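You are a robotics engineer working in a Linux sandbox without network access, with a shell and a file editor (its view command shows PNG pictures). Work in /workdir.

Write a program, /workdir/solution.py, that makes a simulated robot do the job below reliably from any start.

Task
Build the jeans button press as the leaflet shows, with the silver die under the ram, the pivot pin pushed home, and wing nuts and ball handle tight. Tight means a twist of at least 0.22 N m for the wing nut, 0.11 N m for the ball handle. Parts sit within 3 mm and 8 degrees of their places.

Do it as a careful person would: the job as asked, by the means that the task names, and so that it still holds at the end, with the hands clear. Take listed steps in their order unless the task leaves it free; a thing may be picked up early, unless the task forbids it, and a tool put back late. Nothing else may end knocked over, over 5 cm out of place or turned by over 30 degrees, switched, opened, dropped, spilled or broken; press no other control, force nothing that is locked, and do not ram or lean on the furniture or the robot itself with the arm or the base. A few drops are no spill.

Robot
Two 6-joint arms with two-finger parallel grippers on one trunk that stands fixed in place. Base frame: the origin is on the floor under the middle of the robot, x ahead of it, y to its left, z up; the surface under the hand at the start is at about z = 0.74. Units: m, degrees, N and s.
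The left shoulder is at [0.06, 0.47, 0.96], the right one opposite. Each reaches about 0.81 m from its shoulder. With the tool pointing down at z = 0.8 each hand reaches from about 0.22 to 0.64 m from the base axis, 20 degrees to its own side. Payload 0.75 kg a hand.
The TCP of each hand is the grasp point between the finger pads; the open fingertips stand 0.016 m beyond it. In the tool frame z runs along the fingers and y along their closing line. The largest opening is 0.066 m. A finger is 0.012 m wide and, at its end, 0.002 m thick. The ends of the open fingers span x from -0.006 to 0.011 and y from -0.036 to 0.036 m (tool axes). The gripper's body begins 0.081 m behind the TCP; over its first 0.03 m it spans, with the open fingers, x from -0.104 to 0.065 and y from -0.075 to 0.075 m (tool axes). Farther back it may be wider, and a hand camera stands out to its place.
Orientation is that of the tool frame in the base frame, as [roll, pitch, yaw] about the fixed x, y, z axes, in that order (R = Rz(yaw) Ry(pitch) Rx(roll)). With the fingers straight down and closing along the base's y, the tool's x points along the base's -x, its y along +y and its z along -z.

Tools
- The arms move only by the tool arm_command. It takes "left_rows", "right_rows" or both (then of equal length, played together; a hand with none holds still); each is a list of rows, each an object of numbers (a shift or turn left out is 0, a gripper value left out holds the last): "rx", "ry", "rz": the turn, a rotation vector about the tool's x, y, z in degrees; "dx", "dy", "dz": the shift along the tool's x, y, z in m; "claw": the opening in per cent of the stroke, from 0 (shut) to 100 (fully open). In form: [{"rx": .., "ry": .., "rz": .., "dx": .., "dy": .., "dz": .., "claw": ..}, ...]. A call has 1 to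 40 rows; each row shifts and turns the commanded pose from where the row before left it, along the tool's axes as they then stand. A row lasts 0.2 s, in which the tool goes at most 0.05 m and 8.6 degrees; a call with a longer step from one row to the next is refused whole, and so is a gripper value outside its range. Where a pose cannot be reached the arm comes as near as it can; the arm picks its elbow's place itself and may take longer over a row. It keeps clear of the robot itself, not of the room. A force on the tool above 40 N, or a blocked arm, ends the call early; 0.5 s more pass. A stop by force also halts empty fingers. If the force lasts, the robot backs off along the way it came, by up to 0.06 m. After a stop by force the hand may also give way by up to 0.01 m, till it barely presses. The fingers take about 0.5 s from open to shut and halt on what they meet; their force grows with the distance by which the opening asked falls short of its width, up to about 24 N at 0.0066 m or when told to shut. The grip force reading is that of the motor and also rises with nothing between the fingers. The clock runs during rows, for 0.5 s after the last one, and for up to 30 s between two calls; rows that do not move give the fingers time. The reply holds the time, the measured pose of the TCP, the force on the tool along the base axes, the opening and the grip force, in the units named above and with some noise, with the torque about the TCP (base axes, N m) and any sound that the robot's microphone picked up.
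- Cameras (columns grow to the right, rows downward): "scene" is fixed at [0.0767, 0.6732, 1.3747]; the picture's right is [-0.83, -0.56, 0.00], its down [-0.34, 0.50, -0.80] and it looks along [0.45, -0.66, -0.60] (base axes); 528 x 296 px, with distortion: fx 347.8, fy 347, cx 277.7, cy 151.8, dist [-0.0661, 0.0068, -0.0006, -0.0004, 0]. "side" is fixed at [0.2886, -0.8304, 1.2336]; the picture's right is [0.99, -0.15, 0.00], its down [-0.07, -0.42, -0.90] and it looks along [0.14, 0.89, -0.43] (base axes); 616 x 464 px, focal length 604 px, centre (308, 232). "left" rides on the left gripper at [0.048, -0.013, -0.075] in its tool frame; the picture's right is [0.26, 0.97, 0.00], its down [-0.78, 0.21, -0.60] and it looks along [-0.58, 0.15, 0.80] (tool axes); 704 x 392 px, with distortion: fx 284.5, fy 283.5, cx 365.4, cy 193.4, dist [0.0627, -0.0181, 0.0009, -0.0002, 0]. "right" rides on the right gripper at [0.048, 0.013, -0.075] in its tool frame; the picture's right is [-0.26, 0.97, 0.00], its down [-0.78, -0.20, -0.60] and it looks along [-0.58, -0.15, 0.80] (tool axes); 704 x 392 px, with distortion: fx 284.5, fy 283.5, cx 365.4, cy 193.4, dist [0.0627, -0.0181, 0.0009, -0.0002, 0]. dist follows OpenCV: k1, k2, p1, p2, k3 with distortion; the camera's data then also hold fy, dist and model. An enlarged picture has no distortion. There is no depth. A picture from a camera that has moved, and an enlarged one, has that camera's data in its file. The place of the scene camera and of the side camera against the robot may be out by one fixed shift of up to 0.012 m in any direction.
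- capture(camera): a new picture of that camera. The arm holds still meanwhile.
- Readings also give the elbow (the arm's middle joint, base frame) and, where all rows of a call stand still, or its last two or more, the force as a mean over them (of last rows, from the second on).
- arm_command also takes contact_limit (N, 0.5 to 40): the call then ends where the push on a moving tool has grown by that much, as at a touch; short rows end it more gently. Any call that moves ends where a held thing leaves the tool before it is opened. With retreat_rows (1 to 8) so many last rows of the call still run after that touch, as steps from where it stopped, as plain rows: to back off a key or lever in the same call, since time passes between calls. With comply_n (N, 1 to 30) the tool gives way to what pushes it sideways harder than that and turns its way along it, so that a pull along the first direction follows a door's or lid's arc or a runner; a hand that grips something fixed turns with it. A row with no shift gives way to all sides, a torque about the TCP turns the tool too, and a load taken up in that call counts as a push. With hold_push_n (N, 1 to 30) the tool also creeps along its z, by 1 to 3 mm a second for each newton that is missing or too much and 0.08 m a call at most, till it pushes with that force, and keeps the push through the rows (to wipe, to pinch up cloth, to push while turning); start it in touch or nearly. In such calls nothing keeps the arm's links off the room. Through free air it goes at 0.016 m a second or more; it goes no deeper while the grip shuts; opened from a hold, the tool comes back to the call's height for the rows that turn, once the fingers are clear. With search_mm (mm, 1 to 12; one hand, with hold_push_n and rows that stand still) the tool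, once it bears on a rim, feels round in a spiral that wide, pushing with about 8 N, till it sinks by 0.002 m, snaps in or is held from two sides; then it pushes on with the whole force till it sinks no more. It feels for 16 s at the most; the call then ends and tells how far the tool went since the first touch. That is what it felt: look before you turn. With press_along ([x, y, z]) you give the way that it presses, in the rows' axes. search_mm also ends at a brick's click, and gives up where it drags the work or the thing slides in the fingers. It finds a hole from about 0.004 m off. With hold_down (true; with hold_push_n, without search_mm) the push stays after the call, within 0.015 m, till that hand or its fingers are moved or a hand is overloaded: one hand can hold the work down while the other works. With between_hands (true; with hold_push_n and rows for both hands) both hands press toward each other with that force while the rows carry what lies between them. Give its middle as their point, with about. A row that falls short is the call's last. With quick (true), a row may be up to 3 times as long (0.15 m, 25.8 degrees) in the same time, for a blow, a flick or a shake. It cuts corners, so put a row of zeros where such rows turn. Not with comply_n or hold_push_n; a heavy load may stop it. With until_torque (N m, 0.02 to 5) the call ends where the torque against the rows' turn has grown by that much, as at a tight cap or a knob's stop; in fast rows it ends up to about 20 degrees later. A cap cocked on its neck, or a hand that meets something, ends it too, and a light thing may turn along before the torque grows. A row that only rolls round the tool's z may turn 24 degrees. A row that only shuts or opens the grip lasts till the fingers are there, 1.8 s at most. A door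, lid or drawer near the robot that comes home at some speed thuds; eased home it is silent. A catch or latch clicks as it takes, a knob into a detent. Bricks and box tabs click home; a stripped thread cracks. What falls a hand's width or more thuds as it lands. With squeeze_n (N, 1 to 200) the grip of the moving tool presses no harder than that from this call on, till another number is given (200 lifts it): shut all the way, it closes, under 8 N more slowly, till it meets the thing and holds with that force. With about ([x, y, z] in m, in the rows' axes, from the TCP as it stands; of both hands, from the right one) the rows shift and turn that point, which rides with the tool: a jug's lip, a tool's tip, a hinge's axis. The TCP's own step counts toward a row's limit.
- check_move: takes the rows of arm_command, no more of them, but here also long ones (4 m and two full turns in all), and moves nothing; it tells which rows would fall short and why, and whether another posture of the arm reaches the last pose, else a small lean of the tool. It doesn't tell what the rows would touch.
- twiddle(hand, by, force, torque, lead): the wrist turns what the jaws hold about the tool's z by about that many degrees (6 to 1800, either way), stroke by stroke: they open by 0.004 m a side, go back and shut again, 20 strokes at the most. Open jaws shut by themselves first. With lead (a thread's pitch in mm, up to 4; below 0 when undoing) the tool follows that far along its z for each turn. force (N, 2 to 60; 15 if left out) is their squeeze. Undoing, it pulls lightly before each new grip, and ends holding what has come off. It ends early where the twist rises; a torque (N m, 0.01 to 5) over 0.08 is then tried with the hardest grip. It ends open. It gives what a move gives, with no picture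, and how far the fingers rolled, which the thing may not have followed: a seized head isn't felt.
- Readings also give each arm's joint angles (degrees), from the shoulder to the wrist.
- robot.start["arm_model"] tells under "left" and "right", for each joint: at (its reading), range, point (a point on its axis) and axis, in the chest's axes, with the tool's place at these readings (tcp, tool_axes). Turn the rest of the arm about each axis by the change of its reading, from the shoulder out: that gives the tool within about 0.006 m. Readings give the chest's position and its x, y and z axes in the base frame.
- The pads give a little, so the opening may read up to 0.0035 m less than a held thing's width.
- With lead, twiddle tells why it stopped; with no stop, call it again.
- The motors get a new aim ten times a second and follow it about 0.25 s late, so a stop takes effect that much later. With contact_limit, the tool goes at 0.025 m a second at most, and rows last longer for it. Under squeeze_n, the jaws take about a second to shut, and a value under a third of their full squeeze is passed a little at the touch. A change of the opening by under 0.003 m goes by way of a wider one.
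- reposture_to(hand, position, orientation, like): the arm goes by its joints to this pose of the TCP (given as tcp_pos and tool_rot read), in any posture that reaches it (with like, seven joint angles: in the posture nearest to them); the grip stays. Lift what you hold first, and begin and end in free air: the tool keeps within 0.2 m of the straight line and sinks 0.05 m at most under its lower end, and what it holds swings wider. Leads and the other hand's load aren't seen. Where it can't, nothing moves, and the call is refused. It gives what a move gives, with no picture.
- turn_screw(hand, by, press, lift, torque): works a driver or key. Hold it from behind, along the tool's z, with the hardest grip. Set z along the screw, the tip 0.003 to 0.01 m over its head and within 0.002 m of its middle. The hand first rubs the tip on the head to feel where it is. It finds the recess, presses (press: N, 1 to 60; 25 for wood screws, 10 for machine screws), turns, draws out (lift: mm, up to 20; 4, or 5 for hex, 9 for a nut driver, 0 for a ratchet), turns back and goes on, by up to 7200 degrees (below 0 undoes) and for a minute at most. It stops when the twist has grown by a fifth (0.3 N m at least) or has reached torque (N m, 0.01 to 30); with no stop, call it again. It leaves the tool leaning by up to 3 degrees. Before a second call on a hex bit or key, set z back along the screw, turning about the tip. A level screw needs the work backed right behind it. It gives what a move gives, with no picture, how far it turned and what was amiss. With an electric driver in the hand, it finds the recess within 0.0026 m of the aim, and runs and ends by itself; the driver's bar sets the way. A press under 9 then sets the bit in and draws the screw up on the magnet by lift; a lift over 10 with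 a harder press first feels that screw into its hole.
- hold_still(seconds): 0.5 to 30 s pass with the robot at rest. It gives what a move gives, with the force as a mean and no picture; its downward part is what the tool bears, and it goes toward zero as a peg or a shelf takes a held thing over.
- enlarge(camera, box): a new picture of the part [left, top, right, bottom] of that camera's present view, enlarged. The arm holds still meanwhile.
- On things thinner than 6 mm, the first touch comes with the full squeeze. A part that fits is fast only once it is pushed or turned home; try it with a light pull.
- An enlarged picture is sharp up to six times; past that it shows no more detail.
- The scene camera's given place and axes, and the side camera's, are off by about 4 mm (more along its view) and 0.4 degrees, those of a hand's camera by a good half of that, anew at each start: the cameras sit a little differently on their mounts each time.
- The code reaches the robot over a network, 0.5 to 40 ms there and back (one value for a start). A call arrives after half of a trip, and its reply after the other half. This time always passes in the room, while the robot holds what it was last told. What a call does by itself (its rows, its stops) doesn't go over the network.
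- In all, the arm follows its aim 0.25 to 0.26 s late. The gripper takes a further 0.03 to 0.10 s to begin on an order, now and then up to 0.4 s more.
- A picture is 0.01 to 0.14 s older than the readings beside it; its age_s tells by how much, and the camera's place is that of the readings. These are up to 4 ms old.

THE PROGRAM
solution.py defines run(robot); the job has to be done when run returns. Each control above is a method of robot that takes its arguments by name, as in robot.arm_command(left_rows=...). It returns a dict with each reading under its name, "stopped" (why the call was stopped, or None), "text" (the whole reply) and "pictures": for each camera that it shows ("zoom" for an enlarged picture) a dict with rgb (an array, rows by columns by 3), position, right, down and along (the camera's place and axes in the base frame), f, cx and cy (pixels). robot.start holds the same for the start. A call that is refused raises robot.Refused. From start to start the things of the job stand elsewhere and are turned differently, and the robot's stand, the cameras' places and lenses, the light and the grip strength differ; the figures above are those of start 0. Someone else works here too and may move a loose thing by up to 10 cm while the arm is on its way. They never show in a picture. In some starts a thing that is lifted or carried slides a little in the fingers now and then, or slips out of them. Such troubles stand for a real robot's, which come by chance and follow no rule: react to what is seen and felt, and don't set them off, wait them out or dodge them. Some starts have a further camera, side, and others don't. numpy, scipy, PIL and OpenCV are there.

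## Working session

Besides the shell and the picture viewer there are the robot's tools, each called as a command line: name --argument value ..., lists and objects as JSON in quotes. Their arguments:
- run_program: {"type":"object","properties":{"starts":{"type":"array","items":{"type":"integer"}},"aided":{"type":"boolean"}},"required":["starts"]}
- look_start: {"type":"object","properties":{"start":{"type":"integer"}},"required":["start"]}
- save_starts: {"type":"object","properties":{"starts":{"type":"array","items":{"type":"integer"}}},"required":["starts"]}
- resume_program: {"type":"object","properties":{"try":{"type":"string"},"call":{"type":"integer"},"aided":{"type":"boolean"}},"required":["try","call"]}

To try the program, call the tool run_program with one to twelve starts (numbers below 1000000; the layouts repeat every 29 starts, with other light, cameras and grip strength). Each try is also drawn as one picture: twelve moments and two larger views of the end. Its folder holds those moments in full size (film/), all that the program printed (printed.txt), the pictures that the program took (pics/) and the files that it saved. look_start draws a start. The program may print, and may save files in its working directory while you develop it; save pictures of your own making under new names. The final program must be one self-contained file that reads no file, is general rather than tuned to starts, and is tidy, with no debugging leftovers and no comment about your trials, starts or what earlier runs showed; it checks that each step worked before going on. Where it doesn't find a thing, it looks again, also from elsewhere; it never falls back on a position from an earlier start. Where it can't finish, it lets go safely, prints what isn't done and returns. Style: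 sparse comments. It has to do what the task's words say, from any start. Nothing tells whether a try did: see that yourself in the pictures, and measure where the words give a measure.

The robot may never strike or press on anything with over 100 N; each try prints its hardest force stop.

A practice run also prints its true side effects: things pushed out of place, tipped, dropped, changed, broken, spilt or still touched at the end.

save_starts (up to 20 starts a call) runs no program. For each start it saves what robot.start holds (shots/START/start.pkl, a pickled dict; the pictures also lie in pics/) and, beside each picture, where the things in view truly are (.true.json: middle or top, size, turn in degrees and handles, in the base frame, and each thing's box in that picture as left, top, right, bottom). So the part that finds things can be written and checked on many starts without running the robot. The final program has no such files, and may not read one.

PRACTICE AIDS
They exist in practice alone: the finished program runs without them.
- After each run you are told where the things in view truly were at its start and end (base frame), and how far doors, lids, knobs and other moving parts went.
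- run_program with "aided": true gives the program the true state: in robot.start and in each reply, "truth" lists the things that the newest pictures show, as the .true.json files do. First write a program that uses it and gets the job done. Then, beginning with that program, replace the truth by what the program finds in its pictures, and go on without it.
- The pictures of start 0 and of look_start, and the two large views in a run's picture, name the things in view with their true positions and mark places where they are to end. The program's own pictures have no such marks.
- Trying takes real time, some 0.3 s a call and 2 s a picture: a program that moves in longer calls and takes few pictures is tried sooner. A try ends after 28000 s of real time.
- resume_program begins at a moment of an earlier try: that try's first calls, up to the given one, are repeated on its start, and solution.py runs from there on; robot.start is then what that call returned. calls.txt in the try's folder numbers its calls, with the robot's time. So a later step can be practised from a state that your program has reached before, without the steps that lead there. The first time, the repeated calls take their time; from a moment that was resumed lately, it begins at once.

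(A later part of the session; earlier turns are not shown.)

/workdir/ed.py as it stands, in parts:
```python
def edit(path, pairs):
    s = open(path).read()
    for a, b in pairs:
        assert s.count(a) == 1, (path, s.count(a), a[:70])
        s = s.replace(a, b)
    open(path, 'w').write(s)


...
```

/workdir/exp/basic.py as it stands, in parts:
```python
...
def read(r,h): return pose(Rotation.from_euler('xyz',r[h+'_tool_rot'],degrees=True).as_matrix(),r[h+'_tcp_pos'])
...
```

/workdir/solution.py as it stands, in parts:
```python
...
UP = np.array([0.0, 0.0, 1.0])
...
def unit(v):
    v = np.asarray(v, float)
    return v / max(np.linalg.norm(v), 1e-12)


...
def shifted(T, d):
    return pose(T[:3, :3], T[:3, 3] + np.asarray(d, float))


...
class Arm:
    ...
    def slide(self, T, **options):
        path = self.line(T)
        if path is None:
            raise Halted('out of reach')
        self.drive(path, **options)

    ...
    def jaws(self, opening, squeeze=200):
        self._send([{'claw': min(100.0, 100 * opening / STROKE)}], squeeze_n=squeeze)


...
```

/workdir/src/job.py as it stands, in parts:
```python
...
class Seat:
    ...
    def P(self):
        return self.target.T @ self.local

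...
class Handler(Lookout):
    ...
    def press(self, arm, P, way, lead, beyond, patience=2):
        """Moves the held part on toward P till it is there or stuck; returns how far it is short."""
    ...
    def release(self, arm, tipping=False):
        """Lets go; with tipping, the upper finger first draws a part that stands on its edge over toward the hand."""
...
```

```bash
cd /workdir; cat src/job.py | sed -n 520,860p
```

```text
                path = space.gap(T, arm.width, (ball.shape, G)) > 0.006 and arm.line(T)
                if path:
                    note('  peek', far * 1e3, yaw)
                    return arm.drive(path, pace=0.008, rest=True)

    def feed(self, arm, part):
        """Feeds the held part into its seat, trying nearby places till it goes in."""
        seat = part.seat
        side = np.linalg.svd([seat.way])[2][1:]
        spots = np.stack(np.meshgrid(*[np.arange(-12, 13) * 0.0003] * 2), -1).reshape(-1, 2)
        chance = (1 + np.sum(spots ** 2, 1) / 0.001 ** 2) ** -2.5

        def caught(place):
            return np.exp(-(np.linalg.norm(spots - place, axis=-1) / seat.capture) ** 4)

        for _ in range(3 if part.kind == 'ball' else 7):
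            self.gauge(arm)
            if part.kind == 'ball':
                self.peek(arm, part)
            self.aim(arm, seat.target, apply(seat.P, seat.lead) - seat.way * seat.depth)
            way, G = seat.way, arm.held[1]
            P = seat.P if SPINS.get(part.kind) == 1 else matched(seat.P, arm.tool @ G)
            T = shifted(P, -way * seat.short) @ inv(G)
            if arm.ik(T, arm.q) is None or self.space(arm, part).gap(T, arm.width) < -0.002:
                raise Setback('the %s has shifted too far in the fingers' % part.kind)
            offset = spots[np.argmax(caught(spots[:, None]) @ chance)] @ side
            rim = shifted(P, offset - way * seat.depth)
            inside, met = self.lower(arm, rim) if arm.heavy else self.probe(arm, seat, rim)
            if inside and (self.start_thread if part.kind in TIGHT else self.push_in)(arm, part, shifted(P, (offset + met) / 2)):
                return
            chance *= 1 - 0.8 * caught(side @ (offset + met))
            self.hover(arm, shifted(P, -way * (seat.depth + 0.006)) @ inv(G), way)
        raise Setback('the %s does not go in' % part.kind)

    def push_in(self, arm, part, P):
        """Takes a part that is past the rim on toward P; returns whether it is in far enough to be let go."""
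        seat = part.seat
        P, lead = shifted(P, -seat.way * seat.short), seat.lead if part.kind in ('frame', 'lever') else arm.hold.centre
        if part.kind == 'pin':
            arm.slide(P @ inv(arm.held[1]), pace=0.004, free=False)
        patience, allowed = {'pin': (2, 0.015), 'frame': (5, 0.0045)}.get(part.kind, (8, 0.003))
        inside = self.press(arm, P, seat.way, lead, 0 if seat.short else 0.0015, patience) < allowed
        if inside and part.kind == 'lever':
            # On top of a cheek the lever swivels in the fingers unfelt.
            self.gauge(arm)
            return (apply(part.T, lead) - apply(P, lead))[2] < 0.011
        return inside

    def start_thread(self, arm, part, P):
        """Turns the held part on its stud as far as the arm can, with a light push; returns whether the thread has caught."""
        now = arm.tool @ arm.held[1]
        S = matched(shifted(P, UP * (now[2, 3] - P[2, 3] - 0.0015)), now)
        path = arc(self.space(arm, part), S @ inv(arm.held[1]), arm.q, S, arm.stance.opening, 24)
        note('  start thread', len(path) * 6)
        if path:
            arm.drive(path, pace=0.014, free=False)
        part.turns = len(path) * ARC / (2 * math.pi)
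        return self.threaded(arm, part)

    def threaded(self, arm, part):
        """Pulls lightly: a part on its thread stays where it is, or brings along what it is screwed to."""
        seat, G, ball = part.seat, arm.held[1], part.kind == 'ball'
        start, stud, lever, frame = arm.tool, seat.P[:3, 3], self.scene.lever, self.scene.frame
        if ball:
            start = shifted(start, UP * max(stud[2] + seat.short - (start @ G)[2, 3], 0))
            arm.slide(start, pace=0.004, free=False)
            target, hinge, turns = lever, lever.seat.lead + UP * 0.01, (0.3, 2, 2)
        else:
            target, hinge, turns = frame, apply(inv(frame.T), stud) * (-1.4, 0, 0), (0.4, 1, 0.3)

        def found(view, starts, shift):
            blockers = [(part.shape, view.tool @ G, 0.001)] + [(frame.shape, frame.T, 0)] * ball
            fits = [fit_shape([view], target.shape, T, leeway(shift, turns, T[:3, :3]), 0.0015, blockers, 400, hinge) for T in starts]
            return max(fits, key=lambda fit: fit[1])

        first, centre = arm.look(), apply(target.T, hinge)
        before, clear, _ = found(first, [turned(target.T, centre, UP * yaw * DEG) for yaw in ((0, -1, 1, -2, 2, -3, 3) if ball else (0,))], 0.7)
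        start, tip, way, pull = arm.tool, apply(before @ inv(target.T), stud), UP, UP * 0.008
        if ball:
            way, side = unit(np.cross(tip - first.T[:3, 3], before[:3, 0])), lever.seat.P[:3, 1]
            off = (tip - lever.seat.P[:3, 3]) @ side
            pull = max((UP * rise + side * np.clip(aside, -0.004 - off, 0.004 - off) for rise in (0.006, 0.009) for aside in (-0.005, 0.005)),
                       key=lambda pull: abs(pull @ way))
        arm.slide(shifted(start, pull), pace=0.004, free=False)
        if ball:
            arm.settle(shifted(start, pull), 0.0015, G[:3, 3], 3)
        moved = (arm.tool @ G - start @ G)[:3, 3]
        caught = not ball and moved[2] < 0.0018
        note('  pull', pull * 1e3, 'moved', moved * 1e3, 'seen', moved @ way * 1e3)
        if not caught and abs(moved @ way) > 0.0015:
            swing = np.cross(tip - centre, moved) / np.sum((tip - centre) ** 2)
            after, share, _ = found(arm.look(), [turned(before, centre, swing * k) for k in (0, 0.5, 1)], 0.4)
            followed = (apply(after @ inv(before), tip) - tip) @ way / (moved @ way)
            caught = followed > 0.27 or share < 0.55 * clear if ball else share > 0.35 and followed > 0.5
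            note('  followed', followed, share, 'before', clear)
        tell(part.kind)
        if caught:
            arm.slide(start, pace=0.004, free=False)
        return caught

    def press(self, arm, P, way, lead, beyond, patience=2):
        """Moves the held part on toward P till it is there or stuck; returns how far it is short."""
        T, point, stalls = P @ inv(arm.held[1]), apply(arm.held[1], lead), 0
        trace = []
        side = np.linalg.svd([way])[2][1:]
        for _ in range(50):
            shift, turn = arm.miss(T, point)
            gap = shift @ way
            trace.append('%.1f/%.1f' % (np.linalg.norm(shift - way * gap) * 1e3, gap * 1e3))
            if gap < 0.0005 - beyond or stalls > (1 if gap < 0.0015 else 2 if gap < 0.0025 else patience):
                break
            sway = 0.003 * (stalls > 2) * np.array([math.cos(2.4 * stalls), math.sin(2.4 * stalls)]) @ side
            arm.nudge(0.5 * (shift - way * gap) + sway + way * np.clip(0.6 * gap, 0.0018, 0.005 if stalls < 2 else 0.003), 0.5 * turn,
                      point, weights(0.5, 1, way, 0.7, 0.6 if arm.heavy else 2), False, 0.75)
            stalls = stalls + 1 if gap - arm.miss(T, point)[0] @ way < 0.0004 else 0
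        note('  press', ' '.join(trace), 'turn', np.degrees(turn))
        return gap

    def release(self, arm, tipping=False):
        """Lets go; with tipping, the upper finger first draws a part that stands on its edge over toward the hand."""
        part, G = arm.held
        T = arm.tool
        opening = self.widest(arm, [T, shifted(T, -T[:3, 2] * 0.02)], arm.stance.opening, part)
        part.T, part.doubtful, arm.held = T @ G, True, None
        arm.resync()
        if tipping:
            arm.jaws(arm.hold.width + 0.003)
            arm.slide(shifted(arm.tool, -unit(T[:3, 2] * (1, 1, 0)) * 0.01), pace=0.003, free=False)
        else:
            arm.jaws(opening)
        note('  let go', (arm.tool[:3, 3] - T[:3, 3]) * 1e3, opening * 1e3)
        self.withdraw(arm, arm.hold.entry)

    def put_down(self, part, stance):
        arm = stance.hold.arm
        arm.stance = stance
        self.go(arm, stance.q_over)
        with contextlib.suppress(Setback):
            self.gauge(arm)
        G = arm.held[1]
        P = stance.P if part.kind in SPINS else matched(stance.P, arm.tool @ G)
        T = P @ inv(G)
        if arm.line(T) is None or self.space(arm, part).gap(T, arm.width) < -0.002:
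            T = shifted(stance.T, UP * (apply(stance.P, part.shape.corners)[:, 2].min() - apply(stance.T @ G, part.shape.corners)[:, 2].min()))
        self.hover(arm, T, -UP)
        self.press(arm, T @ G, -UP, stance.hold.centre, 0.003)
        self.release(arm, part.kind == 'lever' and 0.7 < P[2, 2] < 0.95)
        part.T = P if P[2, 2] < 0.7 else pose(rot_z(heading(P)), (*P[:2, 3], BOARD_Z))
        if not self.verify(arm, part):
            raise Setback('the %s has not stayed as it was put down' % part.kind)

    def shift(self, part, pick, put):
        """Moves a part to another place on the board."""
        note('shift', part.kind, part.centre * 1e3, put.P[:3, 3] * 1e3, round(float(put.P[2, 2]), 2))
        self.pick(part, pick)
        self.put_down(part, put)
        part.failed.pop()

    def fetch(self, part):
        """Brings the part to just before its seat; returns the arm."""
        for _ in range(6):
            transfer = Transfer(self.scene, self.arms, part, self.scene.points(part))
            cost, pick, put = transfer.best()
            note('plan', part.kind, pick and (pick.hold.arm.side, pick.hold.grip[:2], round(pick.hold.pitch / DEG), pick.hold.flip), cost, put in transfer.goal.stances.values())
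            if put in transfer.goal.stances.values():
                self.pick(part, pick)
                put.hold.arm.stance = put
                self.go(put.hold.arm, put.q_over)
                return put.hold.arm
            move = (part, pick, put) if cost < math.inf else plan_clearing(self.scene, self.arms, part)
            if move is None:
                break
            self.shift(*move)
        self.scene.doubt(part)
        raise Setback('no way to bring the %s to its place' % part.kind)

    def insert(self, part):
        arm = self.fetch(part)
        self.feed(arm, part)
        self.leave_seated(arm, part)

    def leave_seated(self, arm, part):
        """Lets go of a part on its seat, and makes sure that it is there."""
        if arm.held:
            self.release(arm)
        seat = part.seat
        part.T, part.doubtful = seat.P if SPINS.get(part.kind) == 1 else matched(seat.P, part.T), False
        if part.kind in TIGHT or part.kind == 'pin':
            part.T = shifted(part.T, -seat.way * seat.short)
        if part.kind != 'pin':
            self.confirm(arm, part)
        part.built = True
        tell(part.kind)

    def stage(self):
        """Moves parts out from where the press will stand in the way of the hands."""
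        scene = self.scene
        for k, part in enumerate(scene.parts[1:], 1):
            coming = [apply(other.seat.due, other.shape.skin) for other in scene.parts[:k]]
            for _ in range(2 * (part.T is not None)):
                later = Transfer(scene, self.arms, part, np.vstack([scene.points(part)] + coming))
                if later.direct[0] <= later.EASY:
                    break
                cost, now = later.best()[0], Transfer(scene, self.arms, part, scene.points(part))
                sooner, pick, put = later.detour(now.first)
                note('stage?', part.kind, cost, sooner)
                if sooner < cost - 0.2:
                    self.shift(part, pick, put)
                    break
                move = cost == now.best()[0] == math.inf and plan_clearing(scene, self.arms, part)
                if not move:
                    break
                self.shift(*move)

    def let_go(self):
        """After a setback: puts down what is held and gets the fingers clear."""
        for arm in self.arms:
            if arm.parked:
                continue
            arm.resync()
            part = arm.held and arm.held[0]
            if part:
                with contextlib.suppress(Halted):
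                    arm.jaws(0)
                part.T, part.doubtful = arm.tool @ arm.held[1], True
                if arm.width > 0.001:
                    self.set_aside(arm, part)
                    continue
                arm.held = None
            if self.space(arm).gap(arm.tool, arm.width) < 0.015:
                arm.jaws(arm.width + 0.008 * (arm.width > 0.001))
                self.withdraw(arm)
            if part and np.linalg.norm(part.T[:3, 3] - part.seat.P[:3, 3]) < part.seat.depth + 0.025:
                with contextlib.suppress(Setback):
                    self.leave_seated(arm, part)

    def set_aside(self, arm, part):
        stance = arm.stance
        way, off = unit(stance.rise), stance.P[:3, 3] + stance.rise - part.T[:3, 3]
        if off @ way > 0 and np.linalg.norm(np.cross(off, way)) < 0.03:
            if part.kind in TIGHT and np.linalg.norm(part.T[:3, 3] - part.seat.P[:3, 3]) < 0.01 and self.threaded(arm, part):
                return self.leave_seated(arm, part)
            self.lift(arm, way * (off @ way))
        self.put_down(part, plan_put(self.scene, part, arm))


class Builder(Handler):
    """Builds the press."""

    def axis(self, part):
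        return pose(part.seat.P[:3, :3], part.T[:3, 3])

    def watch(self, arm, part, reach=0.005):
        """Measures a part on its stud."""
        seat, nut = part.seat, part.kind == 'wing nut'
        starts = [at(part.T, 0, 0, 0, rot_z(spin * DEG)) for spin in range(15, 180, 15) if nut]
        starts += [matched(at(seat.P, 0, y, z), part.T) for y in ((0,) if nut else (0, -5, 5)) for z in (0, 3, 6)]
        T, share, count = self.refit(arm, part, leeway((2, 2, 1), (0.4, 0.4, 12)), reach, starts, 0.62 if nut else 0.5)
        if share > 0.38:
            part.T = matched(pose(seat.P[:3, :3], T[:3, 3]), T)
            note('  watch: off', (T[:3, 3] - seat.P[:3, 3]) * 1e3)
        elif count >= 45:
            part.built = False
            self.confirm(arm, part)
            part.built = True
            raise Setback('the %s was not to be seen from the hand that turns it' % part.kind)

    def come_to(self, arm, part, q, opening):
        """Brings an arm near a part on its stud, and measures that part from there."""
        self.use(arm)
        self.go(arm, q)
        arm.jaws(opening)
        self.aim(arm, part.seat.target, part.centre)
        self.watch(arm, part, 0.005 if part.kind == 'wing nut' else 0.008)

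    def enter(self, ball, orbit, spin):
        """Brings the open fingers round the ball."""
        arm, T = orbit.arm, orbit.pose(self.axis(ball), spin)
        self.come_to(arm, ball, arm.solve(shifted(T, -T[:3, 2] * 0.035), orbit.joints(self.axis(ball), spin))[0], orbit.hold.width + SLACK)
        self.reach(arm, orbit.pose(self.axis(ball), spin), 0.035)

    def grip(self, orbit):
        orbit.arm.jaws(0)
        if abs(orbit.arm.width - orbit.hold.width) > 0.004:
            raise Setback('missed the ball')

    def tighten(self, turner, S, spin, goal):
        """Turns on in small steps till the twist is reached or the stroke ends; returns the spin and the greatest steady twist."""
        arm, twists, least = turner.arm, [0.0, 0.0], turner.arm.width - 0.0035
        while spin > turner.low and min(twists[-2:]) < goal and len(twists) < (34 if max(twists[-3:]) > 0.12 else 16) and arm.width > least:
            before, spin = turner.joints(S, spin), spin - (1 if twists[-1] >= goal else 4) * DEG
            q = turner.joints(S, spin)
            low, high = arm.band(q)
            arm.order(q + np.where(np.abs(q - before) < 0.1 * DEG, (low + high) / 2, np.where(q > before, high, low)))
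            twists.append(turner.twist)
        note('  twists', ' '.join('%.2f' % t for t in twists[2:]), 'width', arm.width * 1e3, 'miss', (arm.fk(turner.joints(S, spin)) - arm.tool)[:3, 3] * 1e3)
        arm.resync()
        return spin, max(map(min, zip(twists, twists[1:])))

    def screw_nut(self, nut):
        for _ in range(5):
            if not nut.snug:
                self.run_nut_down(nut)
            twist = self.tighten_nut(nut)
            nut.snug = twist > 0.2
            if twist > 1.45 * TIGHT[nut.kind]:
                return
        raise Setback('the wing nut does not get tight')

    def come_over(self, nut, fork, spin):
        nut.forks.append(fork)
        T = fork.pose(nut.T, spin)
        note('  ' + type(fork).__name__, fork.arm.side, fork.tilt / DEG, fork.yaw / DEG, fork.high / DEG, fork.price, 'slope', T[2, 1])
        self.come_to(fork.arm, nut, fork.arm.solve(shifted(T, -T[:3, 2] * 0.035))[0], fork.OPENING)

    def drive_wings(self, fork, S, start, end, near, quick):
        """One stroke of the fork; returns the spin at which it ended, and whether the nut was stiff.

        Near the washer it goes in pieces and ends when the fingers are pushed aside, lest a stuck nut drag the press along.
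        """
        arm, path = fork.arm, fork.way(S, start, end)
        spins, size = np.linspace(start, end, len(path)), 2 if near else len(path)
        for first in range(0, len(path), size):
            spin = spins[first:first + size][-1]
            try:
                arm.drive(path[first:first + size], pace=0.08 if quick else 0.03, free=False, until_torque=0.16 if near else 0.22, quick=quick)
            except Halted as halt:
                return fork.spin, not isinstance(halt, Parted)
            aside = np.linalg.norm(arm.miss(fork.pose(S, spin), fork.point)[0][:2])
            note('    piece', (fork.high - spin) / DEG, 'twist %.2f' % fork.twist, 'aside', aside * 1e3)
            if fork.twist > 0.25 or aside > 0.0065:
                break
        return spin, fork.twist > 0.25

    def run_nut_down(self, nut):
        """Turns a wing nut on by half turns till it comes to a stop on its washer."""
        fork = plan_fork([self.space(arm, nut) for arm in self.arms], nut.seat.P, nut.forks)
        arm, spin, stops = fork.arm, fork.high - 90 * DEG, 0
        self.come_over(nut, fork, spin)
        fork.room = max(nut.height, 0)
        self.reach(arm, fork.pose(nut.T, spin), 0.035)
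```

```bash
cd /workdir; cat src/job.py | sed -n 860,1140p; grep -n "PAUSES\|RESTS\|GRIPS" -A14 src/scene.py | sed -n 1,70p
```

```text
        self.reach(arm, fork.pose(nut.T, spin), 0.035)
        for count in range(22):
            S, wings, near = nut.T, fork.wings(nut.T), nut.height < 0.0015 or nut.turns > 5
            fork.room = max(nut.height, 0)
            # Near the washer the strokes end at two places in turn, so that wings that have stayed behind look it.
            start, end = min(wings - 15 * DEG, fork.high), fork.low + 30 * DEG * (near and count % 2)
            arm.drive(fork.way(S, spin, start, True), pace=0.08, free=False, quick=True)
            arm.settle(fork.pose(S, start), 0.0018, fork.point, 5)
            arm.jaws(DRIVING)
            spin, stiff = self.drive_wings(fork, S, start, end, near, count > 0 and not near)
            note('  stroke', count, 'near' if near else '', 'STIFF' if stiff else '', 'from', (fork.high - start) / DEG, 'by', (start - spin) / DEG, 'twist %.2f' % fork.twist, 'width', arm.width * 1e3,
                 'miss', arm.miss(fork.pose(S, spin), fork.point)[0] * 1e3, 'tilt', math.degrees(math.acos(-arm.tool[2, 2])))
            strayed = np.linalg.norm(arm.miss(fork.pose(S, spin), fork.point)[0]) > 0.005
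            turns = max(wings - LAG - spin, 0) / (2 * math.pi)
            nut.turns += turns
            nut.T = due = at(S, 0, 0, -np.clip(nut.height, 0, PITCH * turns) * 1000, rot_z(-2 * math.pi * turns))
            arm.drive(fork.way(S, spin, spin + 20 * DEG), pace=0.03, free=False)
            spin += 20 * DEG
            arm.jaws(PASSING)
            if stiff or near or strayed or count % 4 == 0:
                self.aim(arm, nut.seat.target, nut.centre)
                self.watch(arm, nut)
                lag = wrap(2 * (heading(nut.T) - heading(due))) / 2
                stops = stops + 1 if stiff or abs(lag) > 19 * DEG else 0
                note('  lag', lag / DEG, 'turns', nut.turns)
                tell(nut.kind)
                if stiff and (nut.turns > 5 or nut.height < 0.0025) or stops > (1 if nut.turns > 6.9 or nut.height < 0.0003 else 6):
                    break
        if stiff:
            nut.forks.pop()
        self.withdraw(arm, 0.035)

    def tighten_nut(self, nut):
        """One stroke with the fingers shut on the hub; returns the twist that was reached."""
        wrench = plan_wrench([self.space(arm, nut) for arm in self.arms], nut.T, nut.forks)
        arm, wings = wrench.arm, heading(nut.T)
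        self.come_over(nut, wrench, wrench.high)
        change = wrap(2 * (heading(nut.T) - wings)) / 2
        if abs(change) > 25 * DEG:
            raise Setback('the wings do not stand as expected')
        wrench.high, wrench.low = wrench.high + change, wrench.low + change
        self.reach(arm, wrench.pose(nut.T, wrench.high), 0.035)
        arm.jaws(0.0165)
        arm.slide(shifted(arm.tool, -UP * 0.002), pace=0.003, free=False)
        arm.jaws(0)
        note('  hub', arm.width * 1e3, 'miss', arm.miss(wrench.pose(nut.T, wrench.high), TIP)[0] * 1e3)
        if not 0.011 < arm.width < 0.021:
            raise Setback('missed the hub of the wing nut')
        spin, twist = self.tighten(wrench, shifted(nut.T, -UP * 0.003), wrench.high, 1.85 * TIGHT[nut.kind])
        if twist < 0.12 and arm.width > 0.011:
            nut.forks.pop()
        nut.T = nut.T @ pose(rot_z(min(spin + 20 * DEG - wrench.high, 0)))
        arm.jaws(wrench.OPENING + 0.004)
        self.withdraw(arm, 0.035)
        self.watch(arm, nut)
        tell(nut.kind)
        return twist

    def screw_ball(self, ball):
        """Runs the ball down its stud stroke by stroke, and tightens it."""
        choices = orbits([self.space(arm, ball) for arm in self.arms], ball.seat.P)
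        orbit = max(choices, key=lambda orbit: min((orbit.high - orbit.low) / DEG, 240) - 20 * orbit.price
                    - 40 * sum(orbit.hold.resembles(other) for other in ball.failed))
        ball.failed.append(orbit.hold)
        note('  orbit', orbit.hold.arm.side, orbit.hold.pitch / DEG, orbit.hold.flip, (orbit.high - orbit.low) / DEG, orbit.price)
        arm = orbit.arm
        self.enter(ball, orbit, orbit.high)
        skews, idle, stiff, firm = [], [JOINT_DRAG], False, 0
        while ball.turns < 14:
            S, drag = self.axis(ball), np.clip(np.median(idle[-7:]), 0.03, 0.12)
            arm.settle(orbit.pose(S, orbit.high), 0.0013, tries=4)
            self.grip(orbit)
            if stiff:
                goal = drag + 2 * TIGHT[ball.kind]
                spin, twist = self.tighten(orbit, S, orbit.high, goal)
                arm.jaws(orbit.hold.width + SLACK)
                firm = firm + (3 if twist >= goal else 1) if twist > drag + 1.3 * TIGHT[ball.kind] else 0
                if firm > (2 if ball.turns > 5.3 else 8):
                    return self.withdraw(arm, 0.035)
            else:
                spin, twist = self.run_down(orbit, S, np.mean(skews or [np.zeros(3)], 0), 150 if ball.turns < 4.3 else 60, drag + 0.1)
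            note('  stroke', ball.turns, 'stiff' if stiff else '', 'by', (orbit.high - spin) / DEG, 'twist %.2f' % twist, 'drag %.2f' % drag, 'miss', arm.miss(orbit.pose(S, spin), TIP)[0] * 1e3)
            ball.turns += max(orbit.high - spin, 0.1) / (2 * math.pi)
            stiff = twist > drag + 0.1 or ball.turns > 7.5
            idle += [twist] * (not stiff)
            gauging = len(skews) < 2 and spin == orbit.low
            if gauging:
                self.watch(arm, ball)
            last = self.axis(ball)
            arm.drive(orbit.way(last, spin, orbit.high), pace=0.03)
            self.watch(arm, ball)
            if gauging:
                skews.append((last - self.axis(ball))[:3, 3] * (1, 1, 0))
            tell(ball.kind)
        raise Setback('the ball does not get tight')

    def run_down(self, orbit, S, skew, longest, limit):
        """One quick stroke, in pieces of at most so many degrees, till the twist passes the limit; returns the last spin and twist."""
        arm, spin = orbit.arm, orbit.high
        for end in np.linspace(orbit.high, orbit.low, 2 + int((orbit.high - orbit.low) / (longest * DEG)))[1:]:
            try:
                arm.drive(orbit.way(S, spin, end, skew), pace=0.03, free=False, until_torque=0.15)
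                spin, twist = end, orbit.twist
            except Halted:
                arm.resync()
                spin, twist = spin + 0.5 - (spin + 0.5 - heading(inv(S) @ arm.tool @ orbit.hold.G)) % (2 * math.pi), 1.0
            note('   piece', (orbit.high - spin) / DEG, twist)
            if twist > limit:
                break
        arm.jaws(orbit.hold.width + SLACK)
        return spin, twist

    def measure_pin(self, pin, arm):
        """How far the pin stands out from home, as seen from this arm's pose or else from another."""
        seat, frame = pin.seat, self.scene.frame
        for arm in itertools.chain([arm] if arm else [], self.viewers(apply(seat.P, (0, 0, 0.045)), 3)):
            self.aim(arm, frame, apply(seat.P, (0, 0, 0.03)))
            view = arm.zoom(apply(seat.P, [(0, 0, 0.02), (0, 0, 0.08)]), 0.015)
            T, share = fit_pin(view, seat.P, self.blockers(pin, view.T[:3, 3], seat.P)) if view else (None, 0)
            if share > 0.45:
                pin.T = T
                short = (apply(inv(seat.P) @ T, (0, 0, 0.041)) - (0, 0, 0.041))
                note('  pin', short * 1e3, share)
                tell('pin', 'lever')
                return short[2]
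            note('  pin not seen', share)
        pin.built, pin.doubtful = False, True
        raise Setback('the pin is not in the fork')

    def push_home(self, pin):
        """Pushes the pin on with the fingertips, then squeezes its head toward the far cheek, which puts no load on the press."""
        frame, arm, home = self.scene.frame, next((arm for arm in self.arms if not arm.parked), None), False
        for _ in range(6):
            short = self.measure_pin(pin, arm)
            if home and short < 0.0025:
                return
            pinch = short < 0.0125
            arm, local, q = plan_pin([self.space(arm, pin) for arm in self.arms], frame.T, pinch, max(short, 0))
            self.use(arm)
            self.go(arm, q)
            arm.jaws(STROKE if pinch else 0, 200 if pinch else 10)
            self.aim(arm, frame, apply(frame.T, local[:3, 3]))
            T, way = frame.T @ local, pin.seat.way
            if pinch:
                self.reach(arm, shifted(T, -way * short / 2), 0.04)
                arm.jaws(0.046 + short / 2)
                arm.slide(T, pace=0.003, free=False)
                arm.jaws(0.039)
                note('  pinch', arm.width * 1e3)
                home = 0.0443 < arm.width < 0.0475
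                arm.resync()
                arm.jaws(0.058)
            else:
                self.reach(arm, shifted(T, -way * (short + 0.005)), 0.04)
                arm.slide(shifted(T, -way * 0.003), pace=0.003, free=False)
                note('  shove', arm.miss(T, TIP)[0] * 1e3)
                arm.slide(shifted(arm.tool, -way * 0.008), pace=0.004)
            self.withdraw(arm)
        raise Setback('the pin does not go home')

    def find_lever(self):
        """Measures the lever on the press from a distance; returns the arm that looked."""
        lever = self.scene.lever
        for arm in self.viewers(apply(lever.T, (0.01, 0, 0.02)), 3):
            if self.aim(arm, lever, apply(lever.T, (0.05, 0, 0.01) if not self.scene.pin.built else (-0.04, 0, 0.01))):
                tell('lever', 'ball', 'pin')
                return arm
        lever.built, lever.doubtful = self.scene.pin.built, not self.scene.pin.built
        raise Setback('the lever is not to be seen in the fork')

    def align_lever(self):
        """Shifts the lever along the fork till the holes for the pin meet."""
        lever = self.scene.lever
        if not lever.built:
            self.mount(lever)
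        for turn in range(4):
            self.find_lever()
            off = (inv(lever.seat.P) @ lever.T)[0, 3]
            note('  lever along', off * 1e3)
            if abs(off) < 0.0013 + 0.0002 * turn or turn == 3:
                return
            stance = plan_grip(self.scene, self.arms, lever)
            arm, hold = stance.hold.arm, stance.hold
            self.use(arm)
            self.go(arm, stance.q_entry)
            arm.jaws(stance.opening + 0.006)
            self.aim(arm, self.scene.frame, lever.centre)
            self.reach(arm, lever.T @ inv(hold.G), hold.entry)
            arm.resync()
            arm.jaws(0)
            if abs(arm.width - hold.width) < 0.003:
                arm.settle(shifted(arm.tool, -lever.seat.P[:3, 0] * off), 0.0005, TIP)
                arm.resync()
            arm.jaws(stance.opening + 0.006)
            self.withdraw(arm, hold.entry)

    def centre_lever(self, ball):
        """Sets the lever straight in its fork, where turning the ball has left it to one side."""
        lever = self.scene.lever
        for turn in range(3):
            arm = self.find_lever()
            off = apply(inv(lever.seat.P) @ lever.T, (-0.072, 0, 0))[1]
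            note('  lever off', off * 1e3)
            if abs(off) < 0.002 or turn == 2:
                return arm
            orbit = min(orbits([self.space(arm, ball) for arm in self.arms], ball.seat.P), key=lambda orbit: orbit.price)
            arm, spin = orbit.arm, (orbit.high + orbit.low) / 2
            self.enter(ball, orbit, spin)
            T = orbit.pose(self.axis(ball), spin)
            self.grip(orbit)
            arm.settle(shifted(T, -lever.seat.P[:3, 1] * off), 0.0006, tries=6)
            arm.resync()
            arm.jaws(orbit.hold.width + SLACK)
            self.withdraw(arm, 0.035)

    def mount(self, part):
        """One step of the leaflet, from however far it has got."""
        if part.T is None:
            self.seek([part])
        if part.T is None:
            raise Setback('the %s is not to be found' % part.kind)
        if not part.built:
            if part.kind == 'pin':
                self.align_lever()
            self.insert(part)
            checkpoint(self, '%din' % self.scene.parts.index(part))
        if part.kind == 'wing nut':
            self.screw_nut(part)
        elif part.kind == 'pin':
            self.push_home(part)
        elif part.kind == 'ball':
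            self.screw_ball(part)

    def look_over(self):
        pin, ball = self.scene.parts[-2:]
        if self.measure_pin(pin, self.centre_lever(ball)) > 0.0013:
            self.push_home(pin)

    def persist(self, step, *arguments):
        """Carries a step out, taking it up again after each setback; returns whether it worked."""
        for self.attempt in range(7):
            try:
                if self.attempt and step != self.survey:
                    self.let_go()
                    if self.scene.base.doubtful:
                        self.seek_press()
                    self.seek([part for part in self.scene.parts if part.doubtful])
                step(*arguments)
                return True
            except Exception as trouble:
                print('setback:', trouble)
                blame(trouble)
        return False

    def finish(self):
        """Leaves the hands empty and clear."""
        for _ in range(3):
                if any(arm.held or not arm.in_step for arm in self.arms):
                    self.let_go()
                return self.use(None)
            for arm in self.arms:
                    if not arm.parked:
                        self.withdraw(arm)

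    def build(self):
        """Does the job; returns what is left undone."""
        undone = list(self.scene.parts)
        if self.persist(self.survey):
            checkpoint(self, 'survey')
            self.persist(self.stage)
            while undone and self.persist(self.mount, undone[0]):
                undone.pop(0)
        checked = not undone and self.persist(self.look_over)
        self.finish()
        return [part.kind for part in undone] + ['the last check'] * (not checked)
5:GRIPS = {
6-    'frame': [((28, 0, 129), X, 27.4, 13, 0), ((22, 0, 129), Y, 26, 13, 0.4)],
7-    'washer': [((0, 0, 1), Y, 18, 3.5, 0), ((0, 0, 1), Y, 18, 0.5, 3)],
8-    'wing nut': [((0, 0, 12.5), X, 33.6, 5, 0), ((0, 0, 7), Y, 14, 3, 0), ((0, 0, 7), (1, 2, 0), 14, 3, 2), ((0, 0, 7), (-1, 2, 0), 14, 3, 2)],
9-    'silver die': [((0, 0, 19.5), Y, 22, 5, 0)],
10-    'brass die': [((0, 0, 19.5), Y, 18, 5, 0)],
11-    'black die': [((0, 0, 19.5), Y, 18, 5, 0)],
12-    'spring': [((0, 0, 17), Y, 18.4, 5, 0)],
13-    'ram': [((0, 0, 80), Y, 22, 6, 0)],
14-    'lever': [((10, 0, 12), Y, 11.6, 5.5, 0), ((38, 0, 9.9), Z, 19.8, 3, 1), ((25, 0, 9.9), Z, 19.8, -1, 1)],
15-    'pin': [((0, 0, 41), Y, 17, 4.5, 0)],
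16-    'ball': [((0, 0, 21.5), Y, 32, 7, 0)],
17-}
18-# The ways a part can rest on the table, as turns about its x and y, and before these about its z (degrees).
19:RESTS = {
20-    'frame': [(0, 0), (85, 0), (-85, 0)],
21-    'washer': [(0, 0)],
22-    'wing nut': [(0, 0), (121, 0), (180, 0), (90, 0, 12), (90, 0, -12)],
23-    'silver die': [(0, 0), (0, 90), (0, 180)],
24-    'brass die': [(0, 0), (0, 90), (0, 180)],
25-    'black die': [(0, 0), (0, 90), (0, 180)],
26-    'spring': [(0, 0), (0, 90)],
27-    'ram': [(0, 0), (0, 86), (0, 180)],
28-    'lever': [(0, 0), (90, 0), (-90, 0)],
29-    'pin': [(90, 0), (180, 0)],
30-    'ball': [(0, 0), (0, 69), (0, 80), (0, 109), (0, 146), (0, 180)],
31-}
32-# The ways a part may be put down between two grips, and their prices.
33:PAUSES = {
34-    'frame': [((0, 0), 0)], 'washer': [((0, 0), 3)], 'wing nut': [((0, 0), 0), ((121, 0), 3), ((38, 0), 2)],
35-    'silver die': [((0, 0), 1), ((0, 90), 1)], 'brass die': [((0, 0), 1), ((0, 90), 1)], 'black die': [((0, 0), 1), ((0, 90), 1)],
36-    'spring': [((0, 0), 0), ((0, 90), 2)], 'ram': [((0, 86), 0)], 'lever': [((0, 0), 0), ((90, 0), 2), ((-90, 0), 2), ((34, 0), 3), ((-34, 0), 3)],
37-    'pin': [((90, 0), 0)], 'ball': [((0, 0), 0), ((0, 69), 3)],
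38-}
39-# Patches of the board (cm from its middle), in each of which the freest spot is a place to put things down.
40-CELLS = (((-17, -14, -11), (-8, -4, 0, 4), (7, 9, 11), (13, 15)),
41-         ((-29, -26, -23), (-20, -17, -14), (-11, -8, -5), (-2, 0, 2), (5, 8, 11), (14, 17, 20), (23, 26, 29)))
42-SPINS = {'frame': 1, 'lever': 1, 'wing nut': 2}
43-LIFT = 0.03
44-
45-
46-def lattice(centre, half, step, z=BOARD_Z):
47-    xs, ys = (np.arange(-h, h + step / 2, step) + c for c, h in zip(centre, np.broadcast_to(half, 2)))
```

```bash
cd /workdir; ls -d runs/043_* runs/042_* runs/041_* 2>/dev/null | tr '\n' ' '; echo; nproc; grep -h "  fit lever" runs/04[0-3]_*/notes.txt | awk '{print $(NF-2)}' | sort -n | awk '{printf "%s ", $1}' | cut -c1-600
python - <<'E'
from ed import edit
edit('src/job.py', [
("arm.slide(shifted(arm.tool, -unit(T[:3, 2] * (1, 1, 0)) * 0.01), pace=0.003, free=False)",
 "arm.slide(shifted(T, -unit(T[:3, 2] * (1, 1, 0)) * 0.012 - UP * 0.004), pace=0.003, free=False)"),
("arm.jaws(arm.hold.width + 0.003)\n            arm.slide(shifted(T, -unit", "arm.jaws(arm.hold.width + 0.001)\n            arm.slide(shifted(T, -unit"),
("""        self.press(arm, T @ G, -UP, stance.hold.centre, 0.003)
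        self.release(arm, part.kind == 'lever' and 0.7 < P[2, 2] < 0.95)""",
"""        tipping = part.kind == 'lever' and 0.7 < P[2, 2] < 0.95
        self.press(arm, T @ G, -UP, stance.hold.centre, 0.008 if tipping else 0.003)
        self.release(arm, tipping)"""),
])
E
./mk.sh exp/full.py; cat exp/full.py; python -c "import ast;ast.parse(open('solution.py').read())"
```

```text
runs/041_start322 runs/042_start322 runs/043_start20 runs/043_start21 runs/043_start22 runs/043_start23 runs/043_start24 runs/043_start25 runs/043_start26 runs/043_start27 runs/043_start28 runs/043_start355 runs/043_start360 runs/043_start367 
2
0.157 0.388 0.549 0.552 0.57 0.58 0.594 0.645 0.655 0.663 0.665 0.688 0.692 0.737 0.738 0.747 0.748 0.75 0.752 0.756 0.756 0.758 0.767 0.77 0.774 0.778 0.784 0.789 0.797 0.798 0.802 0.804 0.805 0.806 0.806 0.807 0.809 0.812 0.816 0.823 0.823 0.826 0.826 0.827 0.827 0.834 0.841 0.844 0.849 0.851 0.857 0.86 0.861 0.873 0.873 0.875 0.876 0.881 0.881 0.884 0.886 0.895 0.897 0.897 0.897 0.898 0.902 0.906 0.909 0.921 0.925 


def capped(b, seconds, step, *arguments):
    ROBOT.limit = ROBOT.clock + seconds
    try:
        ok = b.persist(step, *arguments)
    except Overtime:
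        ok = False
        note('OVERTIME')
    ROBOT.limit = 1e9
    if not ok:
        note('FAILED', step.__name__)
        try:
            b.let_go()
        except Exception as trouble:
            blame(trouble)
    return ok


def main(robot, b=None, first=0):
    undone = []
    if b is None:
        b = Builder(robot)
        if not capped(b, 600, b.survey):
            return
        checkpoint(b, 'survey')
        capped(b, 400, b.stage)
    for k, part in list(enumerate(b.scene.parts))[first:]:
        note('=====', part.kind, 'clock', int(ROBOT.clock))
        if ROBOT.clock > 2300:
            undone.append('time')
            break
        if not capped(b, 650 if part.kind in TIGHT else 420, b.mount, part):
            undone.append(part.kind)
            if part.kind in ('frame', 'lever') or part.kind == 'pin' and not part.built:
                break
        checkpoint(b, str(k))
    else:
        note('===== look over', int(ROBOT.clock))
        if not capped(b, 250, b.look_over):
            undone.append('check')
    b.finish()
    note('UNDONE', undone)
    print('undone', undone)
```

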